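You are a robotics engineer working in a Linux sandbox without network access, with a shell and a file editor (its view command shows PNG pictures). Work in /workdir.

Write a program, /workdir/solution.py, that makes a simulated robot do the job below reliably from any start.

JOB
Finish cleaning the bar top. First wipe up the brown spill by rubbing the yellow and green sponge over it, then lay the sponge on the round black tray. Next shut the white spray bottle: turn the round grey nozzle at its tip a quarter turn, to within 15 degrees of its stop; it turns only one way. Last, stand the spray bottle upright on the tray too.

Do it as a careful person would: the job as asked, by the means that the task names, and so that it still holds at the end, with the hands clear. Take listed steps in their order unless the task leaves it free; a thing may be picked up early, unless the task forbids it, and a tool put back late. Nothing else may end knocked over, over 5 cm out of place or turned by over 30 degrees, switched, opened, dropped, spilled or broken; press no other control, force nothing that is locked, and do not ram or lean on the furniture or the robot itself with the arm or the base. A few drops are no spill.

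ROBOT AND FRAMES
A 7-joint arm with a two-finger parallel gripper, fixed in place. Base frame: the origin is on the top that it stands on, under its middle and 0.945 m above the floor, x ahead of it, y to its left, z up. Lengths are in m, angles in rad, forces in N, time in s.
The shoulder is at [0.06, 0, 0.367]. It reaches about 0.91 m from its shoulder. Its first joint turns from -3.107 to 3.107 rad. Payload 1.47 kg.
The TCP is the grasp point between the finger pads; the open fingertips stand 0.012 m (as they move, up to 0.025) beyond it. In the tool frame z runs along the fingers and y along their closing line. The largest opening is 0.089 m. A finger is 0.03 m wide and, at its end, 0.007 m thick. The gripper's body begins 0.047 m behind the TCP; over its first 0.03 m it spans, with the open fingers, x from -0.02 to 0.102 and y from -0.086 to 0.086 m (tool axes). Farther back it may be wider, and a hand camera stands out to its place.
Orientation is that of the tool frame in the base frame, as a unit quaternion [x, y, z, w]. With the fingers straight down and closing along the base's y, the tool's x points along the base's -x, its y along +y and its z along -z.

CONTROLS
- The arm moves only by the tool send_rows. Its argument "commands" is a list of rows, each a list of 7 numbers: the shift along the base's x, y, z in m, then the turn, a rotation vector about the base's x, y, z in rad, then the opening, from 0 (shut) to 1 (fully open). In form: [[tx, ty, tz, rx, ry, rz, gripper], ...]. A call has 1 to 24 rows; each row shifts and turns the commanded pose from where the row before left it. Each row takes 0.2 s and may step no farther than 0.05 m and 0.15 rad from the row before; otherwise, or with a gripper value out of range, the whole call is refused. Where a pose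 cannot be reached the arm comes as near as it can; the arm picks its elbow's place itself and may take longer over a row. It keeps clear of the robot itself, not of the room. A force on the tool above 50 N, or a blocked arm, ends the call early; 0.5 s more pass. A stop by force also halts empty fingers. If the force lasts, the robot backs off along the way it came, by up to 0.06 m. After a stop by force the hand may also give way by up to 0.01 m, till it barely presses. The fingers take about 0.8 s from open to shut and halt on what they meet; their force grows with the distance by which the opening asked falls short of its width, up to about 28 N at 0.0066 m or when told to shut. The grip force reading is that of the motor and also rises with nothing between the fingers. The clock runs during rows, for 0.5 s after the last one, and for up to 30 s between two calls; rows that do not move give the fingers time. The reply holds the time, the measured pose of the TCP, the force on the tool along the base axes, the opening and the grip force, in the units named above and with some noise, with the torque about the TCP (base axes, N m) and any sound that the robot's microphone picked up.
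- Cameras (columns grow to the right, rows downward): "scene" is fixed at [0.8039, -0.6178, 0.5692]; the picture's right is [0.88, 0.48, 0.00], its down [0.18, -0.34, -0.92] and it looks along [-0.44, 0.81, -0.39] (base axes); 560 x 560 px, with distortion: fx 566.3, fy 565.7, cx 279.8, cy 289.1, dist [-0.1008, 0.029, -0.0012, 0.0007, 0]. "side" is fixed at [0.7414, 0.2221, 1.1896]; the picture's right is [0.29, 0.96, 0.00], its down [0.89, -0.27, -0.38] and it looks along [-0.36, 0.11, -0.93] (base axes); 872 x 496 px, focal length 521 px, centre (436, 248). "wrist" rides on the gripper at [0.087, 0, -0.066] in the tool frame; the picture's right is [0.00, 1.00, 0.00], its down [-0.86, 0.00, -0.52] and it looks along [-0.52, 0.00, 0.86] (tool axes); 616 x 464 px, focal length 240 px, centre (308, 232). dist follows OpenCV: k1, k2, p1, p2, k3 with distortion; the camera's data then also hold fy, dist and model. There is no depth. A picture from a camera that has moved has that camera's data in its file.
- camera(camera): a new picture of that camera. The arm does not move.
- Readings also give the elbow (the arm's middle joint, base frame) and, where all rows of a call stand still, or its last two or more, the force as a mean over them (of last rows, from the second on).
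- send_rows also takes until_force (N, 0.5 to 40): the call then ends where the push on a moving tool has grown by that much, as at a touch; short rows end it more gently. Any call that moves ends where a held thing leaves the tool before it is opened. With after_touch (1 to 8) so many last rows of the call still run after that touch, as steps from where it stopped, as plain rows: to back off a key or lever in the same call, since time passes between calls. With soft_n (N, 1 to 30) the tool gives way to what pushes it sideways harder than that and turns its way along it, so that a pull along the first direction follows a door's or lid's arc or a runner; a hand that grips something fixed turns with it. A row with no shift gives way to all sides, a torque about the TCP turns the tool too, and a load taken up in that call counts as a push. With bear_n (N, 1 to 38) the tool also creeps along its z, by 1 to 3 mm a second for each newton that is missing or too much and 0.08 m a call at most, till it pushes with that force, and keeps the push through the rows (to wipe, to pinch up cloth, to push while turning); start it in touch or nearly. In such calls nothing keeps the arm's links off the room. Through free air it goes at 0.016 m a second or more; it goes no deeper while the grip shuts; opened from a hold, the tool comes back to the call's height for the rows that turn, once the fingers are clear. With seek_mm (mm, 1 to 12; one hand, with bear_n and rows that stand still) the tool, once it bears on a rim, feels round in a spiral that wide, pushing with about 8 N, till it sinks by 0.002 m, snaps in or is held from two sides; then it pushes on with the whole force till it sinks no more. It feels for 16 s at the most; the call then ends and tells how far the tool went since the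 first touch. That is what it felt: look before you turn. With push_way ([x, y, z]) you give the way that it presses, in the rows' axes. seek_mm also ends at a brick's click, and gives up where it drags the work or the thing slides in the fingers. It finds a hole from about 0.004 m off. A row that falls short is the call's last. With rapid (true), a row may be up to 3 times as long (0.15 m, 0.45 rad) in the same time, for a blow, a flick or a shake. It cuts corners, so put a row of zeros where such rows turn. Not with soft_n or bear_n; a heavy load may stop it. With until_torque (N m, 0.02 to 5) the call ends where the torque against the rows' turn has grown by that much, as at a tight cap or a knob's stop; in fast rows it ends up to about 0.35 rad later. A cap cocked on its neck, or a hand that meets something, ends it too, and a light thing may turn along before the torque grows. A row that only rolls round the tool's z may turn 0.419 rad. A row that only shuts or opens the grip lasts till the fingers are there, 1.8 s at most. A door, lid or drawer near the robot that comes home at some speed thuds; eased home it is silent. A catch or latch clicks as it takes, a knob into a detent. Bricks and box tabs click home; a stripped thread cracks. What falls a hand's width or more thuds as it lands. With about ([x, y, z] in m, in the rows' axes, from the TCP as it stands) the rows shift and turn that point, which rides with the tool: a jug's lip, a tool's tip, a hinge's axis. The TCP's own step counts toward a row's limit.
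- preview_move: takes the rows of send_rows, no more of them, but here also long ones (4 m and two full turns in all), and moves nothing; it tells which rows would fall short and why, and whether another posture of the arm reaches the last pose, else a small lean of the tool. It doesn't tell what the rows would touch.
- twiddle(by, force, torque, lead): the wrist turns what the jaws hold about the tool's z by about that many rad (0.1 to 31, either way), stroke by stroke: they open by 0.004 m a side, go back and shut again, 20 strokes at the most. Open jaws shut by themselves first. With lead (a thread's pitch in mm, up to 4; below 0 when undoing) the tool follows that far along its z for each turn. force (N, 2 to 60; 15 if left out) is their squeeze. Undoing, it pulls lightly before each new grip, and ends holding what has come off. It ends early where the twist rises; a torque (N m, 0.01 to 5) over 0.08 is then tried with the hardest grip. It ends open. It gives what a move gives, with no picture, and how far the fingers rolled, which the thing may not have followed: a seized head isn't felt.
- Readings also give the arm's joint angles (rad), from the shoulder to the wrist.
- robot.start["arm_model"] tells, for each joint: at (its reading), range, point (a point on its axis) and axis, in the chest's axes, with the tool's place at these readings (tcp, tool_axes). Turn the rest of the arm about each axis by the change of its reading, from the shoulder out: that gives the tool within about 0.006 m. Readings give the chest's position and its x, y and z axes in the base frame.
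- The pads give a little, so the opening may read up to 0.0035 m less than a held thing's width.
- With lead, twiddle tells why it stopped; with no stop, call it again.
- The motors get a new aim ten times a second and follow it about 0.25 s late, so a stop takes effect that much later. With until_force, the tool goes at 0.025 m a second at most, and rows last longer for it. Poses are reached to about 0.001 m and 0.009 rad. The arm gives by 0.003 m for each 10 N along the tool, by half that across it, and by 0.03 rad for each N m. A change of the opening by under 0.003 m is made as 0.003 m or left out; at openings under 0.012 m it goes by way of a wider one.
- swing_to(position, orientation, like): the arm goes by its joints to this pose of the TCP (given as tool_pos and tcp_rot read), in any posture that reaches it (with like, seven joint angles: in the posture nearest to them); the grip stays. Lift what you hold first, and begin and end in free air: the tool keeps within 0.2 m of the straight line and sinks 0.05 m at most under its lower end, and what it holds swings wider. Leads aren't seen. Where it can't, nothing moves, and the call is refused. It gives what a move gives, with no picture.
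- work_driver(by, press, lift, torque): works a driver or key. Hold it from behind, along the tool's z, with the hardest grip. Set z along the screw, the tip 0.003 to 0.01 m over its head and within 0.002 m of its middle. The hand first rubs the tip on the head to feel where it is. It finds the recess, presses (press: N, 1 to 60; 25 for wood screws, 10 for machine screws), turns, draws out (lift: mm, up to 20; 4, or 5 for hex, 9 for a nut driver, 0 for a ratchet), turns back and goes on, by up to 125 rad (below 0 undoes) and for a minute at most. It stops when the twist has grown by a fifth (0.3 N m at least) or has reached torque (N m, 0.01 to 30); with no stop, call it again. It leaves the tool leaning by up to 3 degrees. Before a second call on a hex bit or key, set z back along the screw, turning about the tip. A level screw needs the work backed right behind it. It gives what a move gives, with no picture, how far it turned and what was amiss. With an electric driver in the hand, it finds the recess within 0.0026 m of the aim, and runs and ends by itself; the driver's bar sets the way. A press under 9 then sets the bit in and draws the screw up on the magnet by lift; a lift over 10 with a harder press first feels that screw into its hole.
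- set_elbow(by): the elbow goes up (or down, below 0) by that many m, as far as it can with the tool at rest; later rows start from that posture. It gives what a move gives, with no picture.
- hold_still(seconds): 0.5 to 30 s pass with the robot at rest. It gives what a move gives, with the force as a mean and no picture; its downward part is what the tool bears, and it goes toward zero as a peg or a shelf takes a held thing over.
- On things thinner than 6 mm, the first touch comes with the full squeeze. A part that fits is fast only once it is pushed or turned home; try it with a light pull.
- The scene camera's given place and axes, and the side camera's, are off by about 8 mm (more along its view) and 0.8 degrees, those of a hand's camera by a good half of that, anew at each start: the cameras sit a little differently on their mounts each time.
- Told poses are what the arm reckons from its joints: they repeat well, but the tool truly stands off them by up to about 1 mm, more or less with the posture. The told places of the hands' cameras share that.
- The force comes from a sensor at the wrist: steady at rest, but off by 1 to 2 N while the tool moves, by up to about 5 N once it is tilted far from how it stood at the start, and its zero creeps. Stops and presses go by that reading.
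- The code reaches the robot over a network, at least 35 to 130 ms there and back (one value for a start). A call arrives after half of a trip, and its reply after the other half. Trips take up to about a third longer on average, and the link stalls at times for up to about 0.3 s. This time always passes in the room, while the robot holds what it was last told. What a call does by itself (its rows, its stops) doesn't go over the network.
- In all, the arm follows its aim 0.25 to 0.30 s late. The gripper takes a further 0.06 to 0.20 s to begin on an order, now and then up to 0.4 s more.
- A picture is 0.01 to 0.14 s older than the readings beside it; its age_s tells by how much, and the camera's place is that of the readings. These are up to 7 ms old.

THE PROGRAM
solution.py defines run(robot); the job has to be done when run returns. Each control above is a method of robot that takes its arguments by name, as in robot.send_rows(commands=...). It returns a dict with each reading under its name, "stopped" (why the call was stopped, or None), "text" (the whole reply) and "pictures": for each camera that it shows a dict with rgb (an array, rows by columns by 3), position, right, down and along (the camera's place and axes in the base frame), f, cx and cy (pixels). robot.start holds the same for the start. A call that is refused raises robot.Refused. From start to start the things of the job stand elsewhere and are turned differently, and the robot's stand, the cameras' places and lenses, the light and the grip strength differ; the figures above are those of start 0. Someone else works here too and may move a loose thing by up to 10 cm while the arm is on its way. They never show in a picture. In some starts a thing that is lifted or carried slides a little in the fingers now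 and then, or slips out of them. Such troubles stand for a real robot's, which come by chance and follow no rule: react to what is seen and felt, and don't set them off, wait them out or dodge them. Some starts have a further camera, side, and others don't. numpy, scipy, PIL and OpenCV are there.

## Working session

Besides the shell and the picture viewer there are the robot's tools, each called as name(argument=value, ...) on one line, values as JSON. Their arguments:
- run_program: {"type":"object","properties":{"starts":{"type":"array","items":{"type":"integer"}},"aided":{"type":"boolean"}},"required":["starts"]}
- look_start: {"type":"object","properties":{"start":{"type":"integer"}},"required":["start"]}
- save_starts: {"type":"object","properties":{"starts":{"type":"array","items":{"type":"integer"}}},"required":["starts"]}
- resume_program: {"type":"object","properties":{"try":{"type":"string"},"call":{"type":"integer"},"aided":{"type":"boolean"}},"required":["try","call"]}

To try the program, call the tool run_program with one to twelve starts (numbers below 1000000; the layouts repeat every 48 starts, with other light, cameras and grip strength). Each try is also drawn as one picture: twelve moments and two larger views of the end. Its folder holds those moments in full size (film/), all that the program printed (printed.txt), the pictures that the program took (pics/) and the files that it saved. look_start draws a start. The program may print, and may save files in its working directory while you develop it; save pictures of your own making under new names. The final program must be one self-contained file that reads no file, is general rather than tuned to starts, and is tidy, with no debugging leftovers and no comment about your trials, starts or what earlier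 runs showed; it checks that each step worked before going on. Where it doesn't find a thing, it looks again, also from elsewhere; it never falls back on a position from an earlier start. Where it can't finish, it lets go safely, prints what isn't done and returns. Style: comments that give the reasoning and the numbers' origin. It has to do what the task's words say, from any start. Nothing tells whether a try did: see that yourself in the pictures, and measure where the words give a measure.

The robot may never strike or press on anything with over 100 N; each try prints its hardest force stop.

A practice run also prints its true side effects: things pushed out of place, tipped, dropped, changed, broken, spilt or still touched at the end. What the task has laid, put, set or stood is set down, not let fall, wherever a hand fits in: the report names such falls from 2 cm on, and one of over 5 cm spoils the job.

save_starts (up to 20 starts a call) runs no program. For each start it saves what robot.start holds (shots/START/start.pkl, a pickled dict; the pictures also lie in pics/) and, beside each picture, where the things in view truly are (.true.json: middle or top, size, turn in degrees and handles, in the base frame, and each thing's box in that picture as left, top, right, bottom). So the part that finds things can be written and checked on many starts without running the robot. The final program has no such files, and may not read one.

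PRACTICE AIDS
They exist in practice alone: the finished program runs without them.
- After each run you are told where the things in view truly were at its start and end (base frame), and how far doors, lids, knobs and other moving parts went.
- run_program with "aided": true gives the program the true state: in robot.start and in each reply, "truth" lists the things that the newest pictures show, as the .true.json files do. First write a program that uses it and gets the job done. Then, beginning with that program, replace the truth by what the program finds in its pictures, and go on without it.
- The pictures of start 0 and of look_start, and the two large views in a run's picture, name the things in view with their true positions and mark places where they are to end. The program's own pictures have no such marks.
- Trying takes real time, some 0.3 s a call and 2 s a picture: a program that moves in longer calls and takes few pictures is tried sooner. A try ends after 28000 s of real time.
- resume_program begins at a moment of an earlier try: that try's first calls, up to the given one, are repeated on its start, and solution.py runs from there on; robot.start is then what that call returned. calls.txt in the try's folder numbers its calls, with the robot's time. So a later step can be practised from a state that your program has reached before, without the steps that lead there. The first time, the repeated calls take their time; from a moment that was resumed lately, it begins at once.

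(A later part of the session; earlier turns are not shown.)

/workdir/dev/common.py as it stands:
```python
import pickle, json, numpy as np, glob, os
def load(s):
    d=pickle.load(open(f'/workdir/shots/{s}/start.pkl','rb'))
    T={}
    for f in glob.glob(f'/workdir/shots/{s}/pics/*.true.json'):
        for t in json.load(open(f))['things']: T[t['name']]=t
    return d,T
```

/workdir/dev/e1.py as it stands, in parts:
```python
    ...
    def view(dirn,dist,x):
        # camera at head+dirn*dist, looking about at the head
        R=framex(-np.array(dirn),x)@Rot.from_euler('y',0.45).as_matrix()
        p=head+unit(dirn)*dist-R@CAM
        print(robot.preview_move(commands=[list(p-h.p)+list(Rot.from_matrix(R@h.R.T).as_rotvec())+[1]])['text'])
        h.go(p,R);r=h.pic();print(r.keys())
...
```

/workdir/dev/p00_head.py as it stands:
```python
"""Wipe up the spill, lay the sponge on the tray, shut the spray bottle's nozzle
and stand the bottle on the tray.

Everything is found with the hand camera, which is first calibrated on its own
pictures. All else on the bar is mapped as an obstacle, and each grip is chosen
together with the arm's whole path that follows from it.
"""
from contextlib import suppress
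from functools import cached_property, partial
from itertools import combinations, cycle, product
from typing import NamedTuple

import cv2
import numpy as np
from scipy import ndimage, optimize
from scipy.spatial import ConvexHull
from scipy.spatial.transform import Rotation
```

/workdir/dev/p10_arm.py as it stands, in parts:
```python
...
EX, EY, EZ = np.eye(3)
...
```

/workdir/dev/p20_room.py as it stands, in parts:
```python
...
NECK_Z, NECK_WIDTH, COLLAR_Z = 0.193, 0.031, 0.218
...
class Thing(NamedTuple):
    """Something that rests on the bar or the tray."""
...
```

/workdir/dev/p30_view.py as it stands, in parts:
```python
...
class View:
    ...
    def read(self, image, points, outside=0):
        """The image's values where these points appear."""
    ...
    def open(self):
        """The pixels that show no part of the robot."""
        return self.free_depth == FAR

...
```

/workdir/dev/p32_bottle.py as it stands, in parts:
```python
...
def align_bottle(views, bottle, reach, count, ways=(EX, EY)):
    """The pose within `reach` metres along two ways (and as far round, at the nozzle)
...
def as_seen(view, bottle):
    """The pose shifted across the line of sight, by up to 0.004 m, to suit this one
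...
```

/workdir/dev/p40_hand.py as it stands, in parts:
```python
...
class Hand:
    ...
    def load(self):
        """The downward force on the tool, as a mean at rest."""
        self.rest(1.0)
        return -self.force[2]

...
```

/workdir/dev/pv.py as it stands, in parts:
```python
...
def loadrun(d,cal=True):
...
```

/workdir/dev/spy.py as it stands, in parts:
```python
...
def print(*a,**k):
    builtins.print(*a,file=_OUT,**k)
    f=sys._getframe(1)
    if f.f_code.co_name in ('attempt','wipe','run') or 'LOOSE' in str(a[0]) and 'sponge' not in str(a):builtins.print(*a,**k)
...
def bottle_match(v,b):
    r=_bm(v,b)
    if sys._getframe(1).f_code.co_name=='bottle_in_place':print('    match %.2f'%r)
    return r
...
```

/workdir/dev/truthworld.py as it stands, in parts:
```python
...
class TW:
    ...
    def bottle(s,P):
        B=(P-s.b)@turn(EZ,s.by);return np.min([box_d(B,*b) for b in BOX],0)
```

View /workdir/dev/v.png

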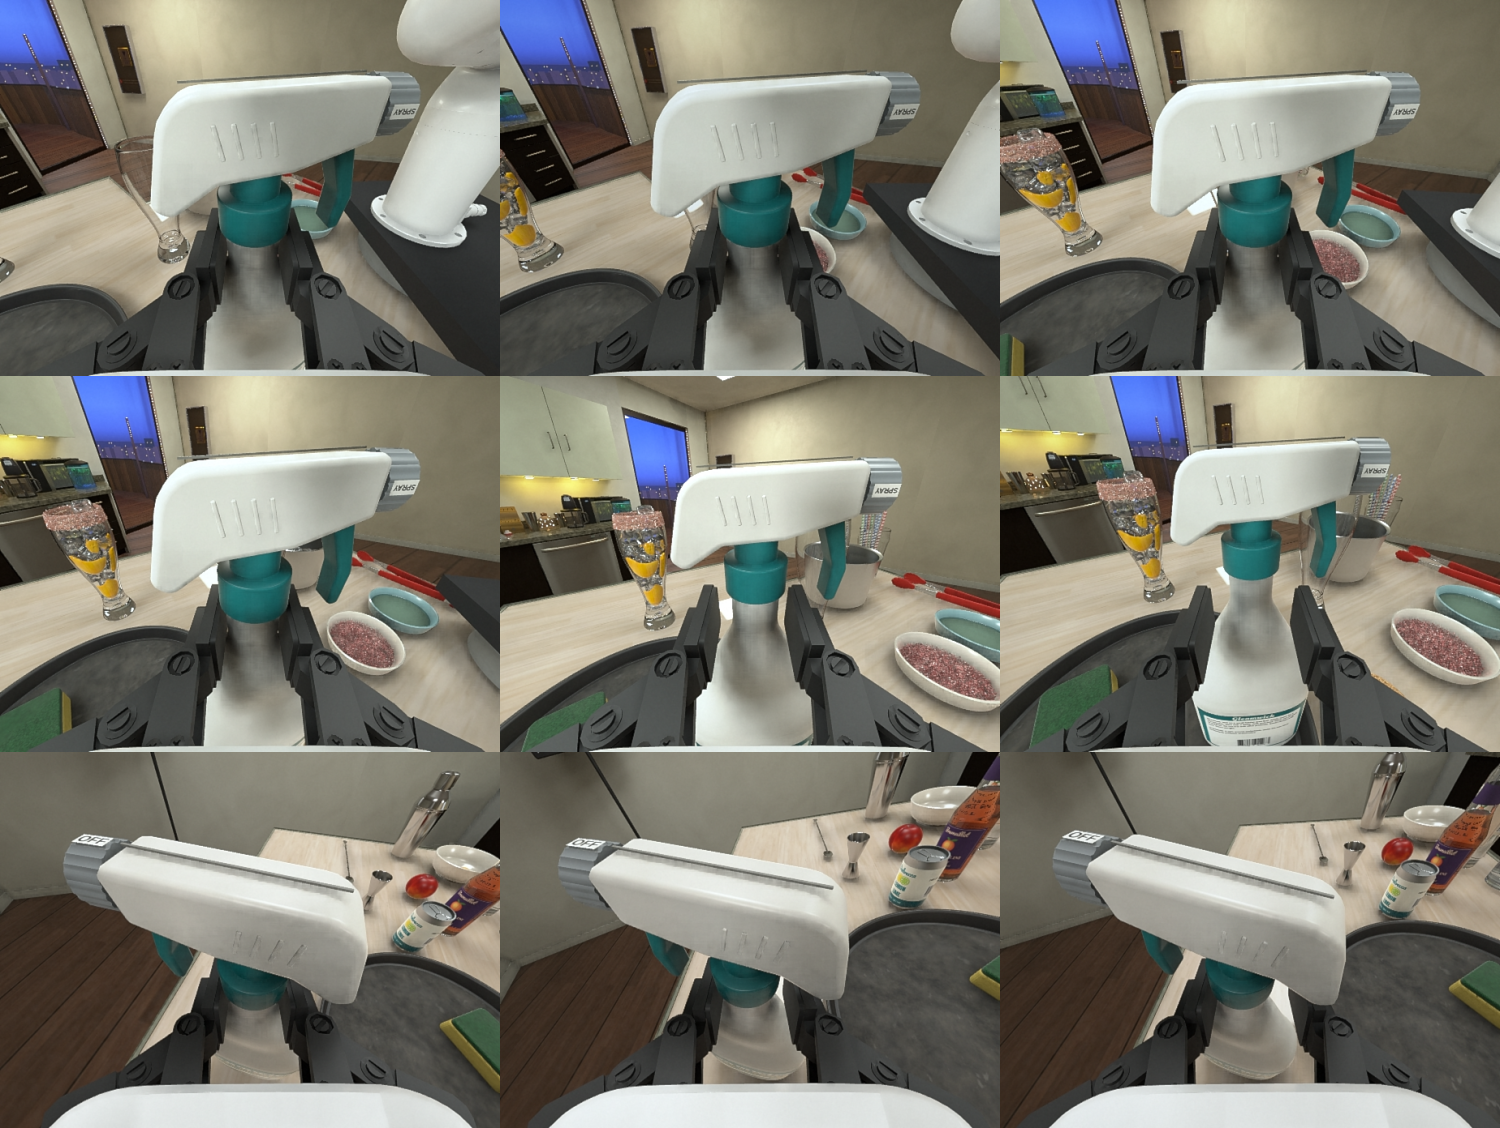

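```bash
cd /workdir/dev; sed -n 215,273p p30_view.py; grep -n "BOTTLE_SWING\|BOTTLE_WEIGHT\|untwisted\|\.torque\|NECK_Z =\|NECK_Z,\|class Thing" p[0-5]*.py | grep -v bak | grep -v old; sed -n 1,60p p20_room.py; cat fault.py; cat mkfault.py
```

```text
    # foam (-0.05, -0.5), the collar (0.8, 0.07), the spill (-0.17, -0.24), and the
    # floor (-0.2, -0.12) at a lightness of 0.3. The limits lie between these.

    @property
    def green(self):
        _, a, b = self.tints
        return ramp(a, 0.12, 0.3) * ramp(b, -0.04, -0.11)

    @property
    def yellow(self):
        _, a, b = self.tints
        return ramp(a - 0.8 * b, 0.1, 0.22) * ramp(b, -0.12, -0.25) * (1 - self.green)

    @cached_property
    def teal(self):
        light, a, b = self.tints
        return ramp(a, 0.17, 0.35) * ramp(b, -0.1, -0.04) * ramp(light, 0.06, 0.1)

    @property
    def brown(self):
        light, a, b = self.tints
        return (ramp(b, -0.07, -0.15) * ramp(a, -0.04, -0.1) * ramp(a, -0.36, -0.28)
                * ramp(light, 0.4, 0.5) * (1 - self.yellow))

    @cached_property
    def white(self):
        light, a, b = self.tints
        return ramp(light, 0.35, 0.5) * ramp(np.hypot(a - 0.05, b - 0.05), 0.27, 0.17)

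    @property
    def black(self):
        light, a, b = self.tints
        return ramp(light, 0.72, 0.58) * ramp(a + b, -0.14, -0.04) * ramp(a, 0.28, 0.2)

    @property
    def floor(self):
        light, a, b = self.tints
        return (light < 0.6) & (a + b < -0.05) & (a > -0.45) & (b > -0.4)

    @cached_property
    def past_fingers(self):
        """The open pixels, and those round the black fingers that are pale or coloured."""
        by_fingers = (self.free_depth > 0) & (self.free_depth < 0.13)
        return self.open | by_fingers & ((self.tints[0] > 0.65) | (self.green + self.yellow > 0.5))

    @cached_property
    def edge_layers(self):
        light, a, b = self.tints
        return np.dstack([np.log(light), a, b, self.teal])

    @cached_property
    def spots(self):
        """Rays to distinctive spots, and what each looks like."""
        grey = cv2.convertScaleAbs(cv2.cvtColor(self.rgb, cv2.COLOR_RGB2GRAY),
                                   alpha=max(1, 210 / self.mount.bar_colour[1]))
        sift = cv2.SIFT_create(1500, contrastThreshold=0.012, enable_precise_upscale=True)
        spots, looks = sift.detectAndCompute(grey, self.open.astype(np.uint8))
        return self.own_rays(np.reshape([spot.pt for spot in spots], (-1, 2))), looks

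p20_room.py:14:NECK_Z, NECK_WIDTH, COLLAR_Z = 0.193, 0.031, 0.218
p20_room.py:15:BOTTLE_WEIGHT, BOTTLE_SWING = 8.1, 0.12     # N; from the grip down to its centre of mass
p20_room.py:28:class Thing(NamedTuple):
p50_job.py:129:        self.untwisted = None    # and the torque
p50_job.py:705:        self.unloaded, self.untwisted = hand.load(), hand.torque
p50_job.py:746:        aside = np.cross(rot @ (self.hand.torque - self.untwisted), EZ) / BOTTLE_WEIGHT
p50_job.py:747:        return np.cross(EZ, pos + aside - self.held_thing().place) / BOTTLE_SWING
p50_job.py:752:        return (-self.hand.force[2] - self.unloaded > BOTTLE_WEIGHT / 2
# ---------------------------------------------------------------- the things

# Sizes of the job's things, measured from rectified close views.
SPONGE = np.array([0.09, 0.06, 0.032])
SCOURER = 0.007                  # thickness of its green layer
# How it is turned from lying flat, green side up, in each way that it can rest.
SPONGE_RESTS = {"flat": np.eye(3), "flipped": turn(EX, np.pi), "side": turn(EX, np.pi / 2),
                "end": turn(EY, np.pi / 2) @ turn(EX, np.pi / 2)}
TRAY_RADIUS, TRAY_RIM, TRAY_FLOOR = 0.175, 0.024, 0.004
TRAY_FLAT = 0.15                 # radius of the level part
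# The bottle's frame: origin on the bar under the neck, x from nozzle to tail.
NOZZLE_Z, NOZZLE_RADIUS = 0.2585, 0.012
NOZZLE_TIP, NOZZLE_ROOT = -0.0565, -0.0425
NECK_Z, NECK_WIDTH, COLLAR_Z = 0.193, 0.031, 0.218
BOTTLE_WEIGHT, BOTTLE_SWING = 8.1, 0.12     # N; from the grip down to its centre of mass
BOTTLE_BOXES = np.array([        # body, shoulder, neck, head, trigger and tail
    [(-.054, -.029, 0), (.054, .029, .115)], [(-.036, -.024, 0), (.036, .024, .15)],
    [(-.02, -.018, 0), (.02, .018, .228)], [(-.058, -.012, .236), (.04, .012, .271)],
    [(-.047, -.007, .2), (.04, .007, .24)]])
BOTTLE_BALLS = np.array([(x, 0, z, .031) for x in (-.024, .024) for z in (.031, .07, .11)]
                        + [(-.038, 0, .25, .022), (.02, 0, .25, .022)])
# The robot's own stand: the plate it is bolted to, and the camera pole on it.
PLATE = np.array([(-0.135, -0.135, 0.0), (0.15, 0.22, 0.102)])
POLE, POLE_RADIUS, COLUMN_RADIUS = np.array([-0.1, 0.17]), 0.04, 0.06
TALLEST = 0.36                   # nothing on the bar is taller than a spirit bottle


class Thing(NamedTuple):
    """Something that rests on the bar or the tray."""
    place: np.ndarray            # middle of its underside
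    yaw: float = 0.0
    rest: str = "flat"           # for the sponge: which face it lies on

    def to_base(self, points):
        return self.place + np.asarray(points) @ turn(EZ, self.yaw).T

    def to_own(self, points):
        return (points - self.place) @ turn(EZ, self.yaw)


def sponge_size(rest):
    return abs(SPONGE_RESTS[rest]) @ SPONGE


def level_distance(a, b):
    return np.linalg.norm((np.asarray(a) - b)[..., :2], axis=-1)


def box_distance(points, low, high):
    out = np.maximum(low - points, points - high)
    return np.linalg.norm(np.maximum(out, 0), axis=-1) + np.minimum(out.max(-1), 0)


# ---------------------------------------------------------------- planning

N_LINK = sum(len(balls) for balls in LINK_BALLS.values())
N_UPPER = len(LINK_BALLS[2]) + len(LINK_BALLS[3])
N_BODY = N_LINK + len(BODY_BALLS)
# The hand's place is known to a millimetre or two, the elbow's only to about
# 0.02 m, so the hand's clearance counts for that much more.
PLAN={'0.071 0.449 0.461': [('neck', 0.04, -0.04, 0.3), ('loose', 5, 0.036)], '0.442 0.160 0.451': [('loose', 4, 0.036)], '0.393 -0.153 0.445': [('slide', 2, 0.02)], '0.245 -0.392 0.451': [('loose', 2, 0.04), ('nozzle', 0.03, -0.04, 0.2)], '0.213 0.330 0.417': [('loose', 3, 0.036)], '0.373 0.336 0.497': [('loose', 3, 0.085)]}

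FAULTS=[];LEG=[0]
def _due(name):
    for f in FAULTS:
        if f[0]==name:FAULTS.remove(f);builtins.print('FAULT',f);print('FAULT',f);return f
def _shift(t,f):return t._replace(place=t.place+np.array([f[1],f[2],0]),yaw=t.yaw+f[3])
def _hook(method,name,attr):
    g=getattr(Job,method)
    def h(s,*a,**k):
        f=_due(name)
        if f:setattr(s.room,attr,_shift(getattr(s.room,attr),f))
        return g(s,*a,**k)
    h.__name__=method;setattr(Job,method,h)
_hook('wipe','sponge','sponge');_hook('turn_nozzle','nozzle','bottle');_hook('lay_sponge','tray','tray');_hook('shut_nozzle','early','bottle')
_bw=Job.bottle_ways
def _b(s):
    f=_due('neck')
    if f:s.room.bottle=_shift(s.room.bottle,f)
    f=_due('tray2')
    if f:s.room.tray=_shift(s.room.tray,f);s.room.sponge=_shift(s.room.sponge,f)
    return _bw(s)
Job.bottle_ways=_b
_sl=Job.slide
def _slide(s):
    r=_sl(s);print('    slide',r,'true',TRUTH.get('spray bottle',{}).get('centre'),s.held_thing().place);return r
Job.slide=_slide
_send=Hand.send
def _s(s,steps,**o):
    fr=sys._getframe(1);names=[]
    while fr is not None:names.append(fr.f_code.co_name);fr=fr.f_back
    j=JOB[0];name=None
    if j.holds=='sponge' and len(steps)>5:
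        if 'carry_sponge' in names:name='drop_lay' if 'lay_sponge' in names else 'drop_carry'
        elif 'bear_n' in o:name='drop_wipe'
    if j.holds=='bottle' and 'carry_bottle' in names:
        LEG[0]+=1
        for f in FAULTS:
            if f[0] in ('slide','loose') and f[1]==LEG[0]:
                FAULTS.remove(f);builtins.print('FAULT',f);print('FAULT',f);keep=s.opening;z=s.pose[0][2]
                if f[0]=='slide':
                    _send(s,[[0,0,-.005,0,0,0]]*14,until_force=6);s.opening=.036;_send(s,np.zeros((2,6)))
                    _send(s,[[0,0,f[2]/4,0,0,0]]*4);s.opening=keep;_send(s,np.zeros((2,6)))
                    _send(s,[[0,0,(z-s.pose[0][2])/4,0,0,0]]*4)
                else:
                    s.opening=f[2];_send(s,np.zeros((3,6)));s.opening=keep;_send(s,np.zeros((2,6)))
                break
    f=name and _due(name)
    if not f:return _send(s,steps,**o)
    k=max(1,int(f[1]*len(steps)));_send(s,steps[:k],**o);keep=s.opening
    s.opening=f[2];_send(s,np.zeros((2,6)))
    if len(f)>3:_send(s,[np.r_[f[3],0,0,0]]*2)
    if name=='drop_wipe':
        _send(s,[[0,0,.02,0,0,0]]*2+list(steps[k:k+6]));k+=6
    s.opening=keep;_send(s,np.zeros((2,6)))
    if name=='drop_wipe':_send(s,[[0,0,-.02,0,0,0]]*2)
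    return _send(s,steps[k:],**o)
Hand.send=_s
_run2=run
def run(robot):
    FAULTS[:]=PLAN['%.3f %.3f %.3f'%tuple(robot.start['tool_pos'])]
    _run2(robot)
import common,sys,json
plan=eval(sys.argv[1]);T={}
for n,f in plan.items():
    S,_=common.load(n);T['%.3f %.3f %.3f'%tuple(S['tool_pos'])]=f
assert len(T)==len(plan)
open('fault.py','w').write('PLAN=%r\n'%T+'''
FAULTS=[];LEG=[0]
def _due(name):
    for f in FAULTS:
        if f[0]==name:FAULTS.remove(f);builtins.print('FAULT',f);print('FAULT',f);return f
def _shift(t,f):return t._replace(place=t.place+np.array([f[1],f[2],0]),yaw=t.yaw+f[3])
def _hook(method,name,attr):
    g=getattr(Job,method)
    def h(s,*a,**k):
        f=_due(name)
        if f:setattr(s.room,attr,_shift(getattr(s.room,attr),f))
        return g(s,*a,**k)
    h.__name__=method;setattr(Job,method,h)
_hook('wipe','sponge','sponge');_hook('turn_nozzle','nozzle','bottle');_hook('lay_sponge','tray','tray');_hook('shut_nozzle','early','bottle')
_bw=Job.bottle_ways
def _b(s):
    f=_due('neck')
    if f:s.room.bottle=_shift(s.room.bottle,f)
    f=_due('tray2')
    if f:s.room.tray=_shift(s.room.tray,f);s.room.sponge=_shift(s.room.sponge,f)
    return _bw(s)
Job.bottle_ways=_b
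_sl=Job.slide
def _slide(s):
    r=_sl(s);print('    slide',r,'true',TRUTH.get('spray bottle',{}).get('centre'),s.held_thing().place);return r
Job.slide=_slide
_send=Hand.send
def _s(s,steps,**o):
    fr=sys._getframe(1);names=[]
    while fr is not None:names.append(fr.f_code.co_name);fr=fr.f_back
    j=JOB[0];name=None
    if j.holds=='sponge' and len(steps)>5:
        if 'carry_sponge' in names:name='drop_lay' if 'lay_sponge' in names else 'drop_carry'
        elif 'bear_n' in o:name='drop_wipe'
    if j.holds=='bottle' and 'carry_bottle' in names:
        LEG[0]+=1
        for f in FAULTS:
            if f[0] in ('slide','loose') and f[1]==LEG[0]:
                FAULTS.remove(f);builtins.print('FAULT',f);print('FAULT',f);keep=s.opening;z=s.pose[0][2]
                if f[0]=='slide':
                    _send(s,[[0,0,-.005,0,0,0]]*14,until_force=6);s.opening=.036;_send(s,np.zeros((2,6)))
                    _send(s,[[0,0,f[2]/4,0,0,0]]*4);s.opening=keep;_send(s,np.zeros((2,6)))
                    _send(s,[[0,0,(z-s.pose[0][2])/4,0,0,0]]*4)
                else:
                    s.opening=f[2];_send(s,np.zeros((3,6)));s.opening=keep;_send(s,np.zeros((2,6)))
                break
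    f=name and _due(name)
    if not f:return _send(s,steps,**o)
    k=max(1,int(f[1]*len(steps)));_send(s,steps[:k],**o);keep=s.opening
    s.opening=f[2];_send(s,np.zeros((2,6)))
    if len(f)>3:_send(s,[np.r_[f[3],0,0,0]]*2)
    if name=='drop_wipe':
        _send(s,[[0,0,.02,0,0,0]]*2+list(steps[k:k+6]));k+=6
    s.opening=keep;_send(s,np.zeros((2,6)))
    if name=='drop_wipe':_send(s,[[0,0,-.02,0,0,0]]*2)
    return _send(s,steps[k:],**o)
Hand.send=_s
_run2=run
def run(robot):
    FAULTS[:]=PLAN['%.3f %.3f %.3f'%tuple(robot.start['tool_pos'])]
    _run2(robot)
''')
```

```bash
cd /workdir/dev; cat > c71.py <<'E'
import pickle,glob,numpy as np
for d in sorted(glob.glob('/workdir/runs/02[12]_*/log.pkl')):
    D=pickle.load(open(d,'rb'))
    for i,e in enumerate(D['log']):
        if e['who'].startswith(('slide','leave')):
            t=e['truth'].get('spray bottle',{})
            print(d.split('/')[3],i,e['who'][:12],'gap',e['gap'],t.get('tilt'),'spray bottle' in e['seen'],t.get('centre'))
print(t, e['truth'].get('spray bottle nozzle'))
E
python c71.py
```

```text
021_start1011 34 slide<carry_ gap 0.0336 3 True [0.38, -0.055, 0.155]
021_start1011 35 slide<carry_ gap 0.0336 3 True [0.39, -0.096, 0.175]
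021_start1011 36 slide<carry_ gap 0.0336 3 True [0.4, -0.137, 0.172]
021_start1011 37 slide<carry_ gap 0.0336 3 True [0.41, -0.178, 0.172]
021_start1017 36 slide<carry_ gap 0.0311 0 True [0.608, -0.346, 0.18]
021_start1017 37 slide<carry_ gap 0.0308 0 True [0.61, -0.294, 0.177]
021_start1017 38 slide<carry_ gap 0.0308 1 True [0.612, -0.243, 0.177]
022_start1002 40 slide<carry_ gap 0.0318 1 True [0.368, 0.318, 0.179]
022_start1002 41 leave_neck<l gap 0.0395 3 True [0.413, 0.311, 0.136]
022_start1002 42 leave_neck<l gap 0.0455 0 True [0.415, 0.318, 0.135]
022_start1002 43 leave_neck<l gap 0.0577 0 True [0.415, 0.318, 0.135]
022_start1002 53 slide<carry_ gap 0.0311 0 True [0.416, 0.316, 0.179]
022_start1002 54 slide<carry_ gap 0.0311 1 True [0.436, 0.307, 0.178]
022_start1002 55 slide<carry_ gap 0.0311 1 True [0.457, 0.296, 0.179]
022_start1002 56 slide<carry_ gap 0.0311 0 True [0.477, 0.285, 0.179]
022_start1002 57 slide<carry_ gap 0.0311 0 True [0.498, 0.274, 0.179]
022_start1002 58 slide<carry_ gap 0.0311 1 True [0.518, 0.263, 0.179]
022_start1002 59 leave_neck<l gap 0.0388 0 True [0.582, 0.231, 0.139]
022_start1002 60 leave_neck<l gap 0.0455 0 True [0.582, 0.231, 0.139]
022_start1002 61 leave_neck<l gap 0.0577 0 True [0.582, 0.231, 0.139]
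022_start1003 32 leave_neck<l gap 0.042 4 True [0.297, 0.229, 0.136]
022_start1003 33 leave_neck<l gap 0.046 0 True [0.306, 0.232, 0.135]
022_start1003 34 leave_neck<l gap 0.058 0 True [0.306, 0.232, 0.135]
022_start1003 44 slide<carry_ gap 0.032 0 True [0.339, 0.232, 0.178]
022_start1003 45 slide<carry_ gap 0.032 0 True [0.373, 0.23, 0.178]
022_start1003 46 slide<carry_ gap 0.032 0 True [0.405, 0.227, 0.179]
022_start1003 47 slide<carry_ gap 0.032 0 True [0.439, 0.227, 0.178]
022_start1003 48 slide<carry_ gap 0.032 0 True [0.472, 0.225, 0.178]
022_start1003 49 slide<carry_ gap 0.032 0 True [0.506, 0.223, 0.178]
022_start1003 50 leave_neck<l gap 0.0388 0 True [0.573, 0.219, 0.139]
022_start1003 51 leave_neck<l gap 0.0456 0 True [0.573, 0.219, 0.139]
022_start1003 52 leave_neck<l gap 0.0576 0 True [0.573, 0.219, 0.139]
022_start1004 32 leave_neck<l gap 0.0636 7 True [0.36, 0.185, 0.138]
022_start1004 33 leave_neck<l gap 0.0636 7 True [0.367, 0.192, 0.137]
022_start1004 34 leave_neck<l gap 0.0636 8 True [0.37, 0.196, 0.137]
022_start1004 44 slide<carry_ gap 0.0307 0 True [0.372, 0.203, 0.178]
022_start1004 45 slide<carry_ gap 0.0307 0 True [0.398, 0.201, 0.179]
022_start1004 46 slide<carry_ gap 0.0307 0 True [0.424, 0.199, 0.179]
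022_start1004 47 slide<carry_ gap 0.0307 0 True [0.451, 0.198, 0.179]
022_start1004 48 slide<carry_ gap 0.0307 1 True [0.477, 0.197, 0.179]
022_start1004 49 slide<carry_ gap 0.0307 0 True [0.503, 0.196, 0.179]
022_start1004 50 leave_neck<l gap 0.0391 0 True [0.582, 0.195, 0.139]
022_start1004 51 leave_neck<l gap 0.0463 0 True [0.582, 0.195, 0.139]
022_start1004 52 leave_neck<l gap 0.0583 0 True [0.582, 0.195, 0.139]
022_start1011 30 slide<carry_ gap 0.0324 0 True [0.375, -0.054, 0.158]
022_start1011 31 slide<carry_ gap 0.0324 0 True [0.386, -0.095, 0.173]
022_start1011 32 slide<carry_ gap 0.0324 0 True [0.396, -0.136, 0.173]
022_start1011 33 slide<carry_ gap 0.0324 0 True [0.406, -0.178, 0.173]
022_start1011 34 leave_neck<l gap 0.0391 0 True [0.426, -0.261, 0.139]
022_start1011 35 leave_neck<l gap 0.046 0 True [0.426, -0.261, 0.139]
022_start1011 36 leave_neck<l gap 0.058 0 True [0.426, -0.261, 0.139]
022_start1013 34 leave_neck<l gap 0.0413 4 True [0.739, 0.068, 0.136]
022_start1013 35 leave_neck<l gap 0.0456 0 True [0.73, 0.065, 0.135]
022_start1013 36 leave_neck<l gap 0.0577 0 True [0.73, 0.065, 0.135]
022_start1013 46 slide<carry_ gap 0.0312 1 True [0.731, 0.067, 0.178]
022_start1013 47 slide<carry_ gap 0.0312 1 True [0.719, 0.088, 0.178]
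022_start1013 48 slide<carry_ gap 0.0312 1 True [0.707, 0.112, 0.178]
022_start1013 49 slide<carry_ gap 0.0312 1 True [0.696, 0.136, 0.178]
022_start1013 50 slide<carry_ gap 0.0312 1 True [0.684, 0.159, 0.178]
022_start1013 51 slide<carry_ gap 0.0312 1 True [0.672, 0.18, 0.178]
022_start1013 52 leave_neck<l gap 0.0382 0 True [0.638, 0.251, 0.139]
022_start1013 53 leave_neck<l gap 0.0456 0 True [0.638, 0.251, 0.139]
022_start1013 54 leave_neck<l gap 0.0577 0 True [0.638, 0.251, 0.139]
022_start1017 42 leave_neck<l gap 0.04 2 True [0.589, -0.501, 0.136]
022_start1017 43 leave_neck<l gap 0.0461 0 True [0.586, -0.499, 0.135]
022_start1017 44 leave_neck<l gap 0.058 0 True [0.586, -0.499, 0.135]
022_start1017 54 slide<carry_ gap 0.0308 4 True [0.577, -0.431, 0.178]
022_start1017 55 slide<carry_ gap 0.0308 4 True [0.576, -0.398, 0.178]
022_start1017 56 slide<carry_ gap 0.0308 4 True [0.574, -0.365, 0.177]
022_start1017 57 slide<carry_ gap 0.0308 4 True [0.572, -0.333, 0.178]
022_start1017 58 slide<carry_ gap 0.0308 4 True [0.571, -0.3, 0.177]
022_start1017 59 leave_neck<l gap 0.0392 0 True [0.556, -0.24, 0.139]
022_start1017 60 leave_neck<l gap 0.0461 0 True [0.555, -0.241, 0.139]
022_start1017 61 leave_neck<l gap 0.058 0 True [0.555, -0.241, 0.139]
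{'name': 'spray bottle', 'centre': [0.555, -0.241, 0.139], 'size': [0.111, 0.058, 0.27], 'yaw': 122.0, 'tilt': 0, 'foot_top_z': [0.004, 0.274]} {'name': 'spray bottle nozzle', 'centre': [0.581, -0.283, 0.263], 'handles': [[0.581, -0.283, 0.263]], 'moves': 'turns', 'axis': [-0.52, 0.85, 0.0], 'pivot': [0.577, -0.277, 0.263], 'now': 2.8, 'shut_open': [0.0, 90.0]}
```

```bash
cd /workdir/dev; cat > c72.py <<'E'
exec(open('/workdir/dev/pv.py').read())
from copy import copy
def tilted(view,pivot,tilt):
    other=copy(view);back=Rotation.from_rotvec(-tilt).as_matrix()
    other.told=pivot+back@(view.told[0]-pivot),back@view.told[1]
    return other
def hang(view,bottle):
    view.free_depth,view.edge_layers,view.white
    rot=view.tool[1];ways=np.array([EZ,np.cross(rot[:,1],EZ)]);pivot=bottle.place+NECK_Z*EZ
    def trial(tilt,start,reach,count):
        v=tilted(view,pivot,tilt);b,_=align_bottle([v],start,reach,count,ways)
        return bottle_match([v],b),tilt,b
    start=bottle._replace(place=bottle.place-.01*EZ)
    trials=[trial(p*rot[:,1]+r*ways[1],start,.014,11) for p,r in product(np.linspace(-.32,.32,9),np.linspace(-.24,.24,7))]
    best=sorted(trials,key=lambda t:-t[0])[:3]
    trials=[trial(t+p*rot[:,1]+r*ways[1],b,.003,7) for (_,t,b),p,r in product(best,(-.04,0,.04),(-.04,0,.04))]
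    m,t,b=max(trials,key=lambda t:t[0])
    return m,t@rot[:,1],t@ways[1],(bottle.place-b.place)[2],(b.place-bottle.place)@ways[1],b.yaw-bottle.yaw
def nominal(v):
    pos,rot=v.tool;pl=pos+.011*rot[:,2]-NECK_Z*EZ;h=np.arctan2(-rot[1,2],-rot[0,2])
    c=[Thing(pl-s*EZ,h-a) for a in np.radians(np.arange(-120,121,15)) for s in (0,.01,.02)]
    b=max(c,key=lambda b:bottle_match([v],as_seen(v,b)))
    return b._replace(place=pl)
if __name__=='__main__':
  for d in sys.argv[1:]:
    A,M,V=loadrun('/workdir/runs/'+d);seen=0
    for i,v in enumerate(V):
        if v.who.startswith('slide') and seen<2 or v.who.startswith('leave') and not V[i-1].who.startswith('leave'):
            seen=(seen+1)*v.who.startswith('slide')
            b=nominal(v);t=time.time();r=hang(v,b)
            print(d,i,v.who[:5],'dip %.0f'%np.degrees(np.arcsin(-v.tool[1][2,2])),'tilt',v.T.get('spray bottle',{}).get('tilt'),'nom %.2f'%bottle_match([v],as_seen(v,b)),np.round(r,3),'%.1fs'%(time.time()-t),flush=True)
E
(OMP_NUM_THREADS=1 python c72.py $(cd ../runs; ls -d 022_* 023_*) > o0.txt &  OMP_NUM_THREADS=1 python c72.py $(cd ../runs; ls -d 021_start1011 024_*) > o1.txt; wait); cat o0.txt o1.txt
```

```text
022_start1002 40 slide dip 20 tilt 1 nom 0.51 [ 0.57  -0.     0.04  -0.003  0.002 -0.062] 2.1s
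022_start1002 41 leave dip 0 tilt 3 nom 0.02 [ 0.588  0.12   0.039  0.021  0.005 -0.124] 2.3s
022_start1002 53 slide dip 12 tilt 0 nom 0.48 [ 0.485  0.04  -0.    -0.002  0.001  0.   ] 2.7s
022_start1002 54 slide dip 12 tilt 1 nom 0.48 [ 0.524  0.04  -0.    -0.002  0.001 -0.022] 2.7s
022_start1002 59 leave dip 12 tilt 0 nom 0.58 [ 0.592 -0.04  -0.    -0.002  0.003 -0.022] 2.8s
022_start1003 32 leave dip 4 tilt 4 nom 0.05 [ 0.611 -0.08  -0.076  0.022  0.005  0.04 ] 2.4s
022_start1003 44 slide dip 20 tilt 0 nom 0.51 [ 0.573  0.     0.    -0.002  0.001 -0.022] 2.5s
022_start1003 45 slide dip 20 tilt 0 nom 0.51 [ 0.623  0.     0.    -0.002  0.001 -0.022] 2.5s
022_start1003 50 leave dip 20 tilt 0 nom 0.51 [ 0.626  0.     0.04  -0.001  0.    -0.04 ] 2.9s
022_start1004 32 leave dip -4 tilt 7 nom 0.00 [ 0.364  0.28   0.231 -0.007  0.014  0.356] 1.7s
022_start1004 44 slide dip 0 tilt 0 nom 0.47 [ 0.515  0.     0.2   -0.     0.002  0.209] 1.5s
022_start1004 45 slide dip -0 tilt 0 nom 0.36 [ 0.419  0.04  -0.04   0.003  0.008  0.044] 1.5s
022_start1004 50 leave dip -0 tilt 0 nom 0.46 [ 0.529  0.08  -0.04   0.006 -0.014 -0.004] 1.6s
022_start1011 30 slide dip -0 tilt 0 nom 0.13 [ 0.694  0.     0.     0.017  0.001 -0.022] 2.2s
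022_start1011 31 slide dip 0 tilt 0 nom 0.12 [ 0.694  0.     0.04   0.017  0.001 -0.08 ] 2.2s
022_start1011 34 leave dip 0 tilt 0 nom 0.13 [0.634 0.04  0.04  0.017 0.001 0.004] 2.3s
022_start1013 34 leave dip 2 tilt 4 nom 0.06 [ 0.723 -0.04  -0.     0.024  0.004 -0.04 ] 1.9s
022_start1013 46 slide dip 6 tilt 1 nom 0.49 [ 0.58   0.     0.    -0.002  0.001  0.   ] 2.2s
022_start1013 47 slide dip 6 tilt 1 nom 0.48 [ 0.561 -0.     0.04  -0.002  0.001 -0.058] 2.3s
022_start1013 52 leave dip 6 tilt 0 nom 0.62 [ 0.586  0.     0.    -0.003 -0.001  0.04 ] 2.4s
022_start1017 42 leave dip 1 tilt 2 nom 0.05 [ 0.733  0.     0.     0.022  0.002 -0.084] 2.1s
022_start1017 54 slide dip 6 tilt 4 nom 0.51 [ 0.637 -0.08  -0.    -0.     0.003 -0.022] 2.2s
022_start1017 55 slide dip 6 tilt 4 nom 0.53 [ 0.642 -0.08   0.    -0.     0.002 -0.022] 2.2s
022_start1017 59 leave dip 6 tilt 0 nom 0.27 [ 0.468 -0.04   0.04   0.02  -0.002  0.147] 1.6s
023_start228 30 slide dip 12 tilt None nom 0.58 [ 0.628 -0.04   0.    -0.001  0.001 -0.022] 2.4s
023_start228 31 slide dip 12 tilt None nom 0.62 [ 0.571  0.     0.    -0.001 -0.001 -0.022] 2.5s
023_start228 35 leave dip 12 tilt None nom 0.51 [ 0.649 -0.04  -0.04  -0.003  0.004  0.04 ] 2.6s
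023_start229 36 slide dip 6 tilt None nom 0.57 [ 0.649 -0.04  -0.    -0.002  0.003 -0.018] 2.1s
023_start229 37 slide dip 6 tilt None nom 0.59 [ 0.653 -0.04  -0.    -0.002  0.002 -0.018] 2.1s
023_start229 40 leave dip 6 tilt None nom 0.55 [ 0.616  0.04   0.04  -0.001  0.    -0.004] 2.2s
023_start230 32 slide dip 6 tilt None nom 0.51 [ 0.629 -0.04  -0.    -0.     0.002 -0.04 ] 2.2s
023_start230 33 slide dip 6 tilt None nom 0.50 [ 0.631 -0.04   0.    -0.     0.002 -0.058] 2.1s
023_start230 37 leave dip 6 tilt None nom 0.35 [ 0.533 -0.16  -0.     0.008 -0.002  0.   ] 1.4s
023_start231 30 slide dip -0 tilt None nom 0.52 [ 0.649 -0.04  -0.    -0.002  0.003 -0.022] 2.0s
023_start231 31 slide dip 0 tilt None nom 0.53 [ 0.631 -0.04   0.    -0.     0.004 -0.062] 2.1s
023_start231 34 leave dip -0 tilt None nom 0.48 [ 0.561 -0.04   0.04   0.001  0.004  0.12 ] 2.3s
023_start232 40 slide dip 20 tilt None nom 0.45 [0.522 0.2   0.04  0.006 0.003 0.04 ] 1.5s
023_start232 41 slide dip 20 tilt None nom 0.49 [ 0.448  0.28   0.24  -0.    -0.012 -0.209] 2.0s
023_start232 45 leave dip 20 tilt None nom 0.56 [ 0.662  0.     0.    -0.002  0.     0.   ] 2.1s
023_start233 32 slide dip 0 tilt None nom 0.52 [ 0.662 -0.04   0.    -0.003  0.005  0.   ] 2.0s
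023_start233 33 slide dip 0 tilt None nom 0.54 [ 0.662 -0.04   0.    -0.003  0.005  0.   ] 2.0s
023_start233 37 leave dip 0 tilt None nom 0.53 [ 0.665  0.     0.    -0.002  0.003 -0.022] 2.0s
021_start1011 34 slide dip -0 tilt 3 nom 0.12 [ 0.634  0.     0.04   0.023  0.001 -0.124] 2.3s
021_start1011 35 slide dip 0 tilt 3 nom 0.08 [ 0.693  0.    -0.04   0.021  0.003 -0.004] 2.3s
024_start234 32 slide dip 12 tilt None nom 0.58 [ 0.703  0.     0.    -0.002  0.001  0.   ] 2.1s
024_start234 33 slide dip 12 tilt None nom 0.62 [ 0.731  0.     0.    -0.002  0.001  0.004] 2.1s
024_start234 35 leave dip 12 tilt None nom 0.59 [ 0.616  0.     0.04  -0.002  0.001 -0.058] 2.1s
024_start235 32 slide dip 6 tilt None nom 0.51 [ 0.638 -0.04  -0.04  -0.003  0.004  0.022] 2.3s
024_start235 33 slide dip 6 tilt None nom 0.50 [ 0.644 -0.04  -0.    -0.002  0.003 -0.022] 2.1s
024_start235 36 leave dip 6 tilt None nom 0.49 [ 0.573  0.     0.    -0.002  0.003  0.022] 2.2s
024_start236 32 slide dip -0 tilt None nom 0.51 [ 0.609 -0.04   0.    -0.     0.003  0.102] 2.4s
024_start236 33 slide dip 0 tilt None nom 0.50 [ 0.586 -0.04   0.    -0.     0.003  0.084] 2.4s
024_start236 37 leave dip 0 tilt None nom 0.54 [ 0.552 -0.     0.04   0.001  0.002  0.08 ] 2.5s
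024_start237 30 slide dip 12 tilt None nom 0.54 [ 0.591  0.    -0.04  -0.001  0.002  0.04 ] 2.2s
024_start237 31 slide dip 12 tilt None nom 0.56 [ 0.579  0.04  -0.    -0.002  0.     0.   ] 2.2s
024_start237 35 leave dip 12 tilt None nom 0.58 [ 0.65   0.     0.    -0.002  0.002  0.   ] 2.2s
024_start238 32 slide dip -0 tilt None nom 0.49 [ 0.632  0.     0.    -0.002  0.003  0.004] 2.3s
024_start238 33 slide dip 0 tilt None nom 0.51 [ 0.592  0.     0.    -0.001  0.002 -0.04 ] 2.3s
024_start238 36 leave dip -10 tilt None nom 0.00 [0.535 0.2   0.16  0.004 0.011 0.04 ] 1.7s
024_start238 48 slide dip 0 tilt None nom 0.50 [ 0.626  0.     0.    -0.002  0.003  0.044] 2.7s
024_start238 49 slide dip 0 tilt None nom 0.50 [ 0.617  0.     0.    -0.002  0.003  0.044] 2.8s
024_start238 50 leave dip -0 tilt None nom 0.52 [ 0.479  0.     0.04  -0.001  0.001 -0.058] 2.8s
024_start239 32 slide dip 20 tilt None nom 0.55 [ 0.63   0.     0.    -0.002  0.002  0.   ] 2.2s
024_start239 33 leave dip 18 tilt None nom 0.34 [ 0.458 -0.04   0.039  0.018  0.009 -0.044] 1.6s
024_start239 45 slide dip -0 tilt None nom 0.48 [ 0.533  0.04   0.    -0.002  0.001 -0.022] 2.2s
024_start239 46 slide dip -0 tilt None nom 0.47 [ 0.552  0.04  -0.    -0.003  0.002 -0.022] 2.1s
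024_start239 51 leave dip -0 tilt None nom 0.61 [ 0.611  0.     0.    -0.002  0.001 -0.018] 2.3s
```

```bash
cd /workdir/runs; for d in 022_*; do echo == $d; grep -n -A22 "FAULT ('loose" $d/spy.txt | grep -v "PIC\|hold_still" | cut -c1-190 | head -16; done; python - <<'E'
import glob,numpy as np
for f in sorted(glob.glob('/workdir/runs/02[34]_*/spy.txt')):
    L=[];D=np.zeros(3)
    for l in open(f):
        if l.startswith('    hangs'):
            v=np.array([float(x) for x in l[l.index('[')+1:l.index(']')].split()]);D=np.maximum(D,abs(v-(L[-1] if L else 0)));L.append(v)
        if 'slipped' in l:L=[]
    print(f.split('/')[3],D)
E
```

```text
== 022_start1002
256:FAULT ('loose', 5, 0.036)
257-      TRUTH moved spray bottle [0.368, 0.318, 0.179] -> [0.387, 0.3, 0.159] 17
258-193 carry_bottle<stand_bottle<attempt send_rows t 312.0 [0.3709, 0.3085, 0.2381] F [-0.3, 0.1, -8.5] M [0.18, 0.2, -0.06] gap 0.0364 2.5   ['stops so far: 1, the hardest at 60 N']
259-194 carry_bottle<stand_bottle<attempt send_rows t 313.2 [0.371, 0.3083, 0.238] F [-0.3, 0.1, -2.5] M [0.18, 0.2, -0.05] gap 0.0364 26.7   ['stops so far: 1, the hardest at 60 N']
260-      TRUTH moved spray bottle [0.387, 0.3, 0.159] -> [0.429, 0.29, 0.158] 16
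261-195 carry_bottle<stand_bottle<attempt send_rows t 314.6 [0.4147, 0.3007, 0.2371] F [-0.3, 0.0, -2.4] M [0.21, 0.15, -0.06] gap 0.0364 26.9   ['stops so far: 1, the hardest at 60 N']
262-    hangs False lean [0.059 0.219 0.161] load 1.8 16
264-    hangs False lean [0.061 0.208 0.169] load 1.8 16
265-      TRUTH moved spray bottle [0.429, 0.29, 0.158] -> [0.429, 0.289, 0.19] 17
266-197 carry_bottle<stand_bottle<attempt send_rows t 317.4 [0.4139, 0.3005, 0.2689] F [-0.4, 0.1, -8.5] M [0.23, 0.15, -0.07] gap 0.0364 26.5   ['stops so far: 1, the hardest at 60 N']
268-      TRUTH moved spray bottle [0.429, 0.289, 0.189] -> [0.419, 0.304, 0.187] 4
269-199 carry_bottle<stand_bottle<attempt send_rows t 321.4 [0.4153, 0.3004, 0.2681] F [-0.5, -0.1, -8.5] M [0.04, 0.03, -0.09] gap 0.036 25.7   ['stops so far: 1, the hardest at 60 N']
271-      TRUTH moved spray bottle [0.416, 0.302, 0.187] -> [0.416, 0.308, 0.188] 3
272-201 carry_bottle<stand_bottle<attempt send_rows t 324.3 [0.4145, 0.3008, 0.2688] F [-0.5, 0.1, -8.6] M [0.03, 0.03, -0.09] gap 0.0353 22.5   ['stops so far: 1, the hardest at 60 N']
274-203 carry_bottle<stand_bottle<attempt send_rows t 327.7 [0.4145, 0.3012, 0.2689] F [-0.4, 0.2, -8.4] M [-0.03, 0.01, -0.08] gap 0.0347 26.9   ['stops so far: 1, the hardest at 60 N']
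275-stand_bottle: the bottle has slipped in the fingers
== 022_start1003
188:FAULT ('loose', 3, 0.036)
189-      TRUTH moved spray bottle [0.245, 0.225, 0.178] -> [0.257, 0.211, 0.153] 13
190-153 carry_bottle<stand_bottle<attempt send_rows t 244.2 [0.2551, 0.2249, 0.2347] F [2.4, -0.5, -7.1] M [0.22, -0.01, -0.19] gap 0.0368 1.8   
191-154 carry_bottle<stand_bottle<attempt send_rows t 245.6 [0.2554, 0.2259, 0.2355] F [2.5, -0.6, -1.1] M [0.24, -0.02, -0.21] gap 0.0356 28.2   
192-      TRUTH moved spray bottle [0.258, 0.21, 0.153] -> [0.308, 0.214, 0.153] 14
193-155 carry_bottle<stand_bottle<attempt send_rows t 247.3 [0.3014, 0.2281, 0.2347] F [2.7, -0.6, -1.0] M [0.26, 0.05, -0.3] gap 0.0356 27.9   
194-    hangs False lean [-0.026  0.065 -0.247] load 1.7 14
196-    hangs False lean [-0.025  0.07  -0.237] load 1.7 14
197-      TRUTH moved spray bottle [0.308, 0.214, 0.153] -> [0.308, 0.213, 0.184] 14
198-157 carry_bottle<stand_bottle<attempt send_rows t 250.0 [0.3012, 0.2275, 0.2663] F [2.6, -0.5, -7.2] M [0.21, 0.07, -0.27] gap 0.0356 28.2   
200-      TRUTH moved spray bottle [0.308, 0.213, 0.184] -> [0.293, 0.228, 0.183] 1
201-159 carry_bottle<stand_bottle<attempt send_rows t 254.0 [0.3009, 0.2276, 0.2663] F [2.7, -0.6, -6.9] M [0.08, -0.17, -0.31] gap 0.0356 28.2   
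203-161 carry_bottle<stand_bottle<attempt send_rows t 256.5 [0.301, 0.2272, 0.2667] F [2.6, -0.5, -7.0] M [0.08, -0.07, -0.3] gap 0.0356 28.0   
205-stand_bottle: the bottle has slipped in the fingers
206-      TRUTH moved spray bottle [0.297, 0.228, 0.183] -> [0.297, 0.228, 0.136] 4
207-164 lower<let_go<attempt send_rows t 264.7 [0.3013, 0.2275, 0.2196] F [2.7, -0.7, -4.4] M [0.04, -0.02, -0.32] gap 0.0356 28.1  stopped in row 23: the force on the tool changed by as muc
== 022_start1004
195:FAULT ('loose', 3, 0.085)
196-      TRUTH moved spray bottle [0.33, 0.182, 0.179] -> [0.304, 0.197, 0.14] 6
197-159 carry_bottle<stand_bottle<attempt send_rows t 253.6 [0.3351, 0.1939, 0.2318] F [-1.1, -1.3, -6.6] M [0.13, -0.28, 0.13] gap 0.0749 2.7  stopped in row 1: the force on the tool passed
198-      TRUTH moved spray bottle [0.304, 0.197, 0.14] -> [0.311, 0.192, 0.14] 6
199-160 carry_bottle<stand_bottle<attempt send_rows t 254.8 [0.3353, 0.194, 0.232] F [-1.0, -1.3, -0.5] M [0.2, -0.25, 0.12] gap 0.0581 25.6   ['stops so far: 1, the hardest at 50 N']
200-      TRUTH moved spray bottle [0.311, 0.192, 0.14] -> [0.343, 0.192, 0.139] 6
201-161 carry_bottle<stand_bottle<attempt send_rows t 256.0 [0.367, 0.1968, 0.2309] F [-1.9, -1.2, -1.3] M [0.15, -0.2, 0.24] gap 0.0581 26.2   ['stops so far: 1, the hardest at 50 N']
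202-    hangs False lean [0.002 0.147 0.186] load 2.7 6
204-    hangs False lean [0.002 0.114 0.215] load 2.2 6
205-      TRUTH moved spray bottle [0.344, 0.192, 0.14] -> [0.344, 0.192, 0.171] 6
206-163 carry_bottle<stand_bottle<attempt send_rows t 258.8 [0.3676, 0.1966, 0.2631] F [-1.3, -1.0, -7.1] M [0.15, -0.23, 0.19] gap 0.0581 25.8   ['stops so far: 1, the hardest at 50 N']
208-      TRUTH moved spray bottle [0.344, 0.192, 0.171] -> [0.361, 0.179, 0.17] 8
209-165 carry_bottle<stand_bottle<attempt send_rows t 262.9 [0.3675, 0.1961, 0.2626] F [-1.5, -1.4, -6.9] M [0.29, 0.01, 0.22] gap 0.0581 26.1   ['stops so far: 1, the hardest at 50 N']
211-      TRUTH moved spray bottle [0.362, 0.179, 0.17] -> [0.362, 0.185, 0.169] 6
212-167 carry_bottle<stand_bottle<attempt send_rows t 265.5 [0.3675, 0.1967, 0.2628] F [-1.3, -1.3, -6.7] M [0.27, -0.01, 0.19] gap 0.0581 26.1   ['stops so far: 1, the hardest at 50 N']
214-stand_bottle: the bottle has slipped in the fingers
== 022_start1011
== 022_start1013
204:FAULT ('loose', 4, 0.036)
205-      TRUTH moved spray bottle [0.77, 0.036, 0.178] -> [0.75, 0.051, 0.153] 16
206-164 carry_bottle<stand_bottle<attempt send_rows t 270.6 [0.7569, 0.0365, 0.2347] F [-1.5, 2.8, -8.1] M [-0.28, -0.19, -0.43] gap 0.0359 1.5   
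207-165 carry_bottle<stand_bottle<attempt send_rows t 271.9 [0.7569, 0.0365, 0.2351] F [-1.5, 2.9, -1.9] M [-0.29, -0.16, -0.43] gap 0.0355 27.9   
208-      TRUTH moved spray bottle [0.75, 0.052, 0.153] -> [0.728, 0.086, 0.153] 16
209-166 carry_bottle<stand_bottle<attempt send_rows t 273.3 [0.7352, 0.0714, 0.2352] F [-1.6, 2.0, -1.3] M [-0.29, -0.13, -0.37] gap 0.0355 27.9   
210-    hangs False lean [-0.026  0.14  -0.24 ] load 1.6 16
212-    hangs False lean [-0.026  0.181 -0.24 ] load 2.1 16
213-      TRUTH moved spray bottle [0.728, 0.087, 0.152] -> [0.727, 0.086, 0.183] 16
214-168 carry_bottle<stand_bottle<attempt send_rows t 276.2 [0.7345, 0.0716, 0.2655] F [-1.6, 2.5, -7.7] M [-0.29, -0.15, -0.4] gap 0.0355 27.7   
216-      TRUTH moved spray bottle [0.727, 0.087, 0.184] -> [0.744, 0.071, 0.182] 1
217-170 carry_bottle<stand_bottle<attempt send_rows t 280.6 [0.7349, 0.0717, 0.2652] F [-1.9, 2.7, -7.9] M [-0.05, 0.04, -0.44] gap 0.0355 28.1   
219-172 carry_bottle<stand_bottle<attempt send_rows t 283.5 [0.7354, 0.0712, 0.2654] F [-1.8, 2.8, -7.8] M [-0.04, -0.01, -0.46] gap 0.0355 28.0   
221-stand_bottle: the bottle has slipped in the fingers
222-      TRUTH moved spray bottle [0.739, 0.068, 0.182] -> [0.739, 0.069, 0.136] 4
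223-175 lower<let_go<attempt send_rows t 291.8 [0.7351, 0.0717, 0.2199] F [-1.4, 2.8, -3.8] M [-0.02, -0.11, -0.44] gap 0.0355 27.8  stopped in row 22: the force on the tool changed by as mu
== 022_start1017
269:FAULT ('loose', 2, 0.04)
270-      TRUTH moved spray bottle [0.597, -0.548, 0.179] -> [0.591, -0.53, 0.154] 10
271-202 carry_bottle<stand_bottle<attempt send_rows t 333.1 [0.5861, -0.5384, 0.2345] F [-1.9, 0.7, -8.6] M [-0.24, -0.08, 0.01] gap 0.04 0.2   ['stops so far: 1, the hardest at 72 N']
272-203 carry_bottle<stand_bottle<attempt send_rows t 334.6 [0.5861, -0.5384, 0.2348] F [-2.0, 0.5, -2.5] M [-0.23, -0.07, 0.04] gap 0.0344 26.0   ['stops so far: 1, the hardest at 72 N']
273-      TRUTH moved spray bottle [0.592, -0.531, 0.154] -> [0.587, -0.488, 0.154] 11
274-204 carry_bottle<stand_bottle<attempt send_rows t 336.0 [0.5827, -0.4952, 0.235] F [-1.9, 0.4, -2.3] M [-0.22, -0.07, 0.03] gap 0.0344 26.0   ['stops so far: 1, the hardest at 72 N']
275-    hangs False lean [-0.015  0.127 -0.136] load 1.9 11
277-    hangs False lean [-0.015  0.127 -0.136] load 2.0 11
278-      TRUTH moved spray bottle [0.587, -0.488, 0.154] -> [0.587, -0.487, 0.185] 11
279-206 carry_bottle<stand_bottle<attempt send_rows t 339.1 [0.5827, -0.4947, 0.2658] F [-2.0, 0.8, -8.2] M [-0.21, -0.03, -0.02] gap 0.0344 25.7   ['stops so far: 1, the hardest at 72 N']
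281-      TRUTH moved spray bottle [0.587, -0.487, 0.185] -> [0.59, -0.501, 0.185] 2
282-208 carry_bottle<stand_bottle<attempt send_rows t 342.6 [0.5832, -0.495, 0.2662] F [-1.9, 0.6, -8.2] M [-0.07, -0.01, -0.01] gap 0.0344 25.6   ['stops so far: 1, the hardest at 72 N']
285-stand_bottle: the bottle has slipped in the fingers
287-      TRUTH moved spray bottle [0.59, -0.501, 0.185] -> [0.59, -0.501, 0.136] 2
288-212 lower<let_go<attempt send_rows t 353.1 [0.5831, -0.4952, 0.2166] F [-2.1, 1.3, -3.4] M [-0.1, -0.11, -0.02] gap 0.0344 26.1  stopped in row 24: the force on the tool changed by as mu
290-214 leave_neck<let_go<attempt send_rows t 356.0 [0.5831, -0.4951, 0.2163] F [-2.4, 1.2, -2.7] M [-0.15, -0.05, -0.02] gap 0.04 0.4   ['stops so far: 1, the hardest at 72 N']
023_start228 [0.004 0.116 0.021]
023_start229 [0.002 0.061 0.015]
023_start230 [0.003 0.146 0.022]
023_start231 [0.    0.097 0.038]
023_start232 [0.032 0.083 0.087]
023_start233 [0.    0.05  0.008]
024_start234 [0.005 0.044 0.025]
024_start235 [0.002 0.061 0.015]
024_start236 [0.    0.111 0.013]
024_start237 [0.005 0.085 0.025]
024_start238 [0.001 0.121 0.026]
024_start239 [0.023 0.067 0.063]
```

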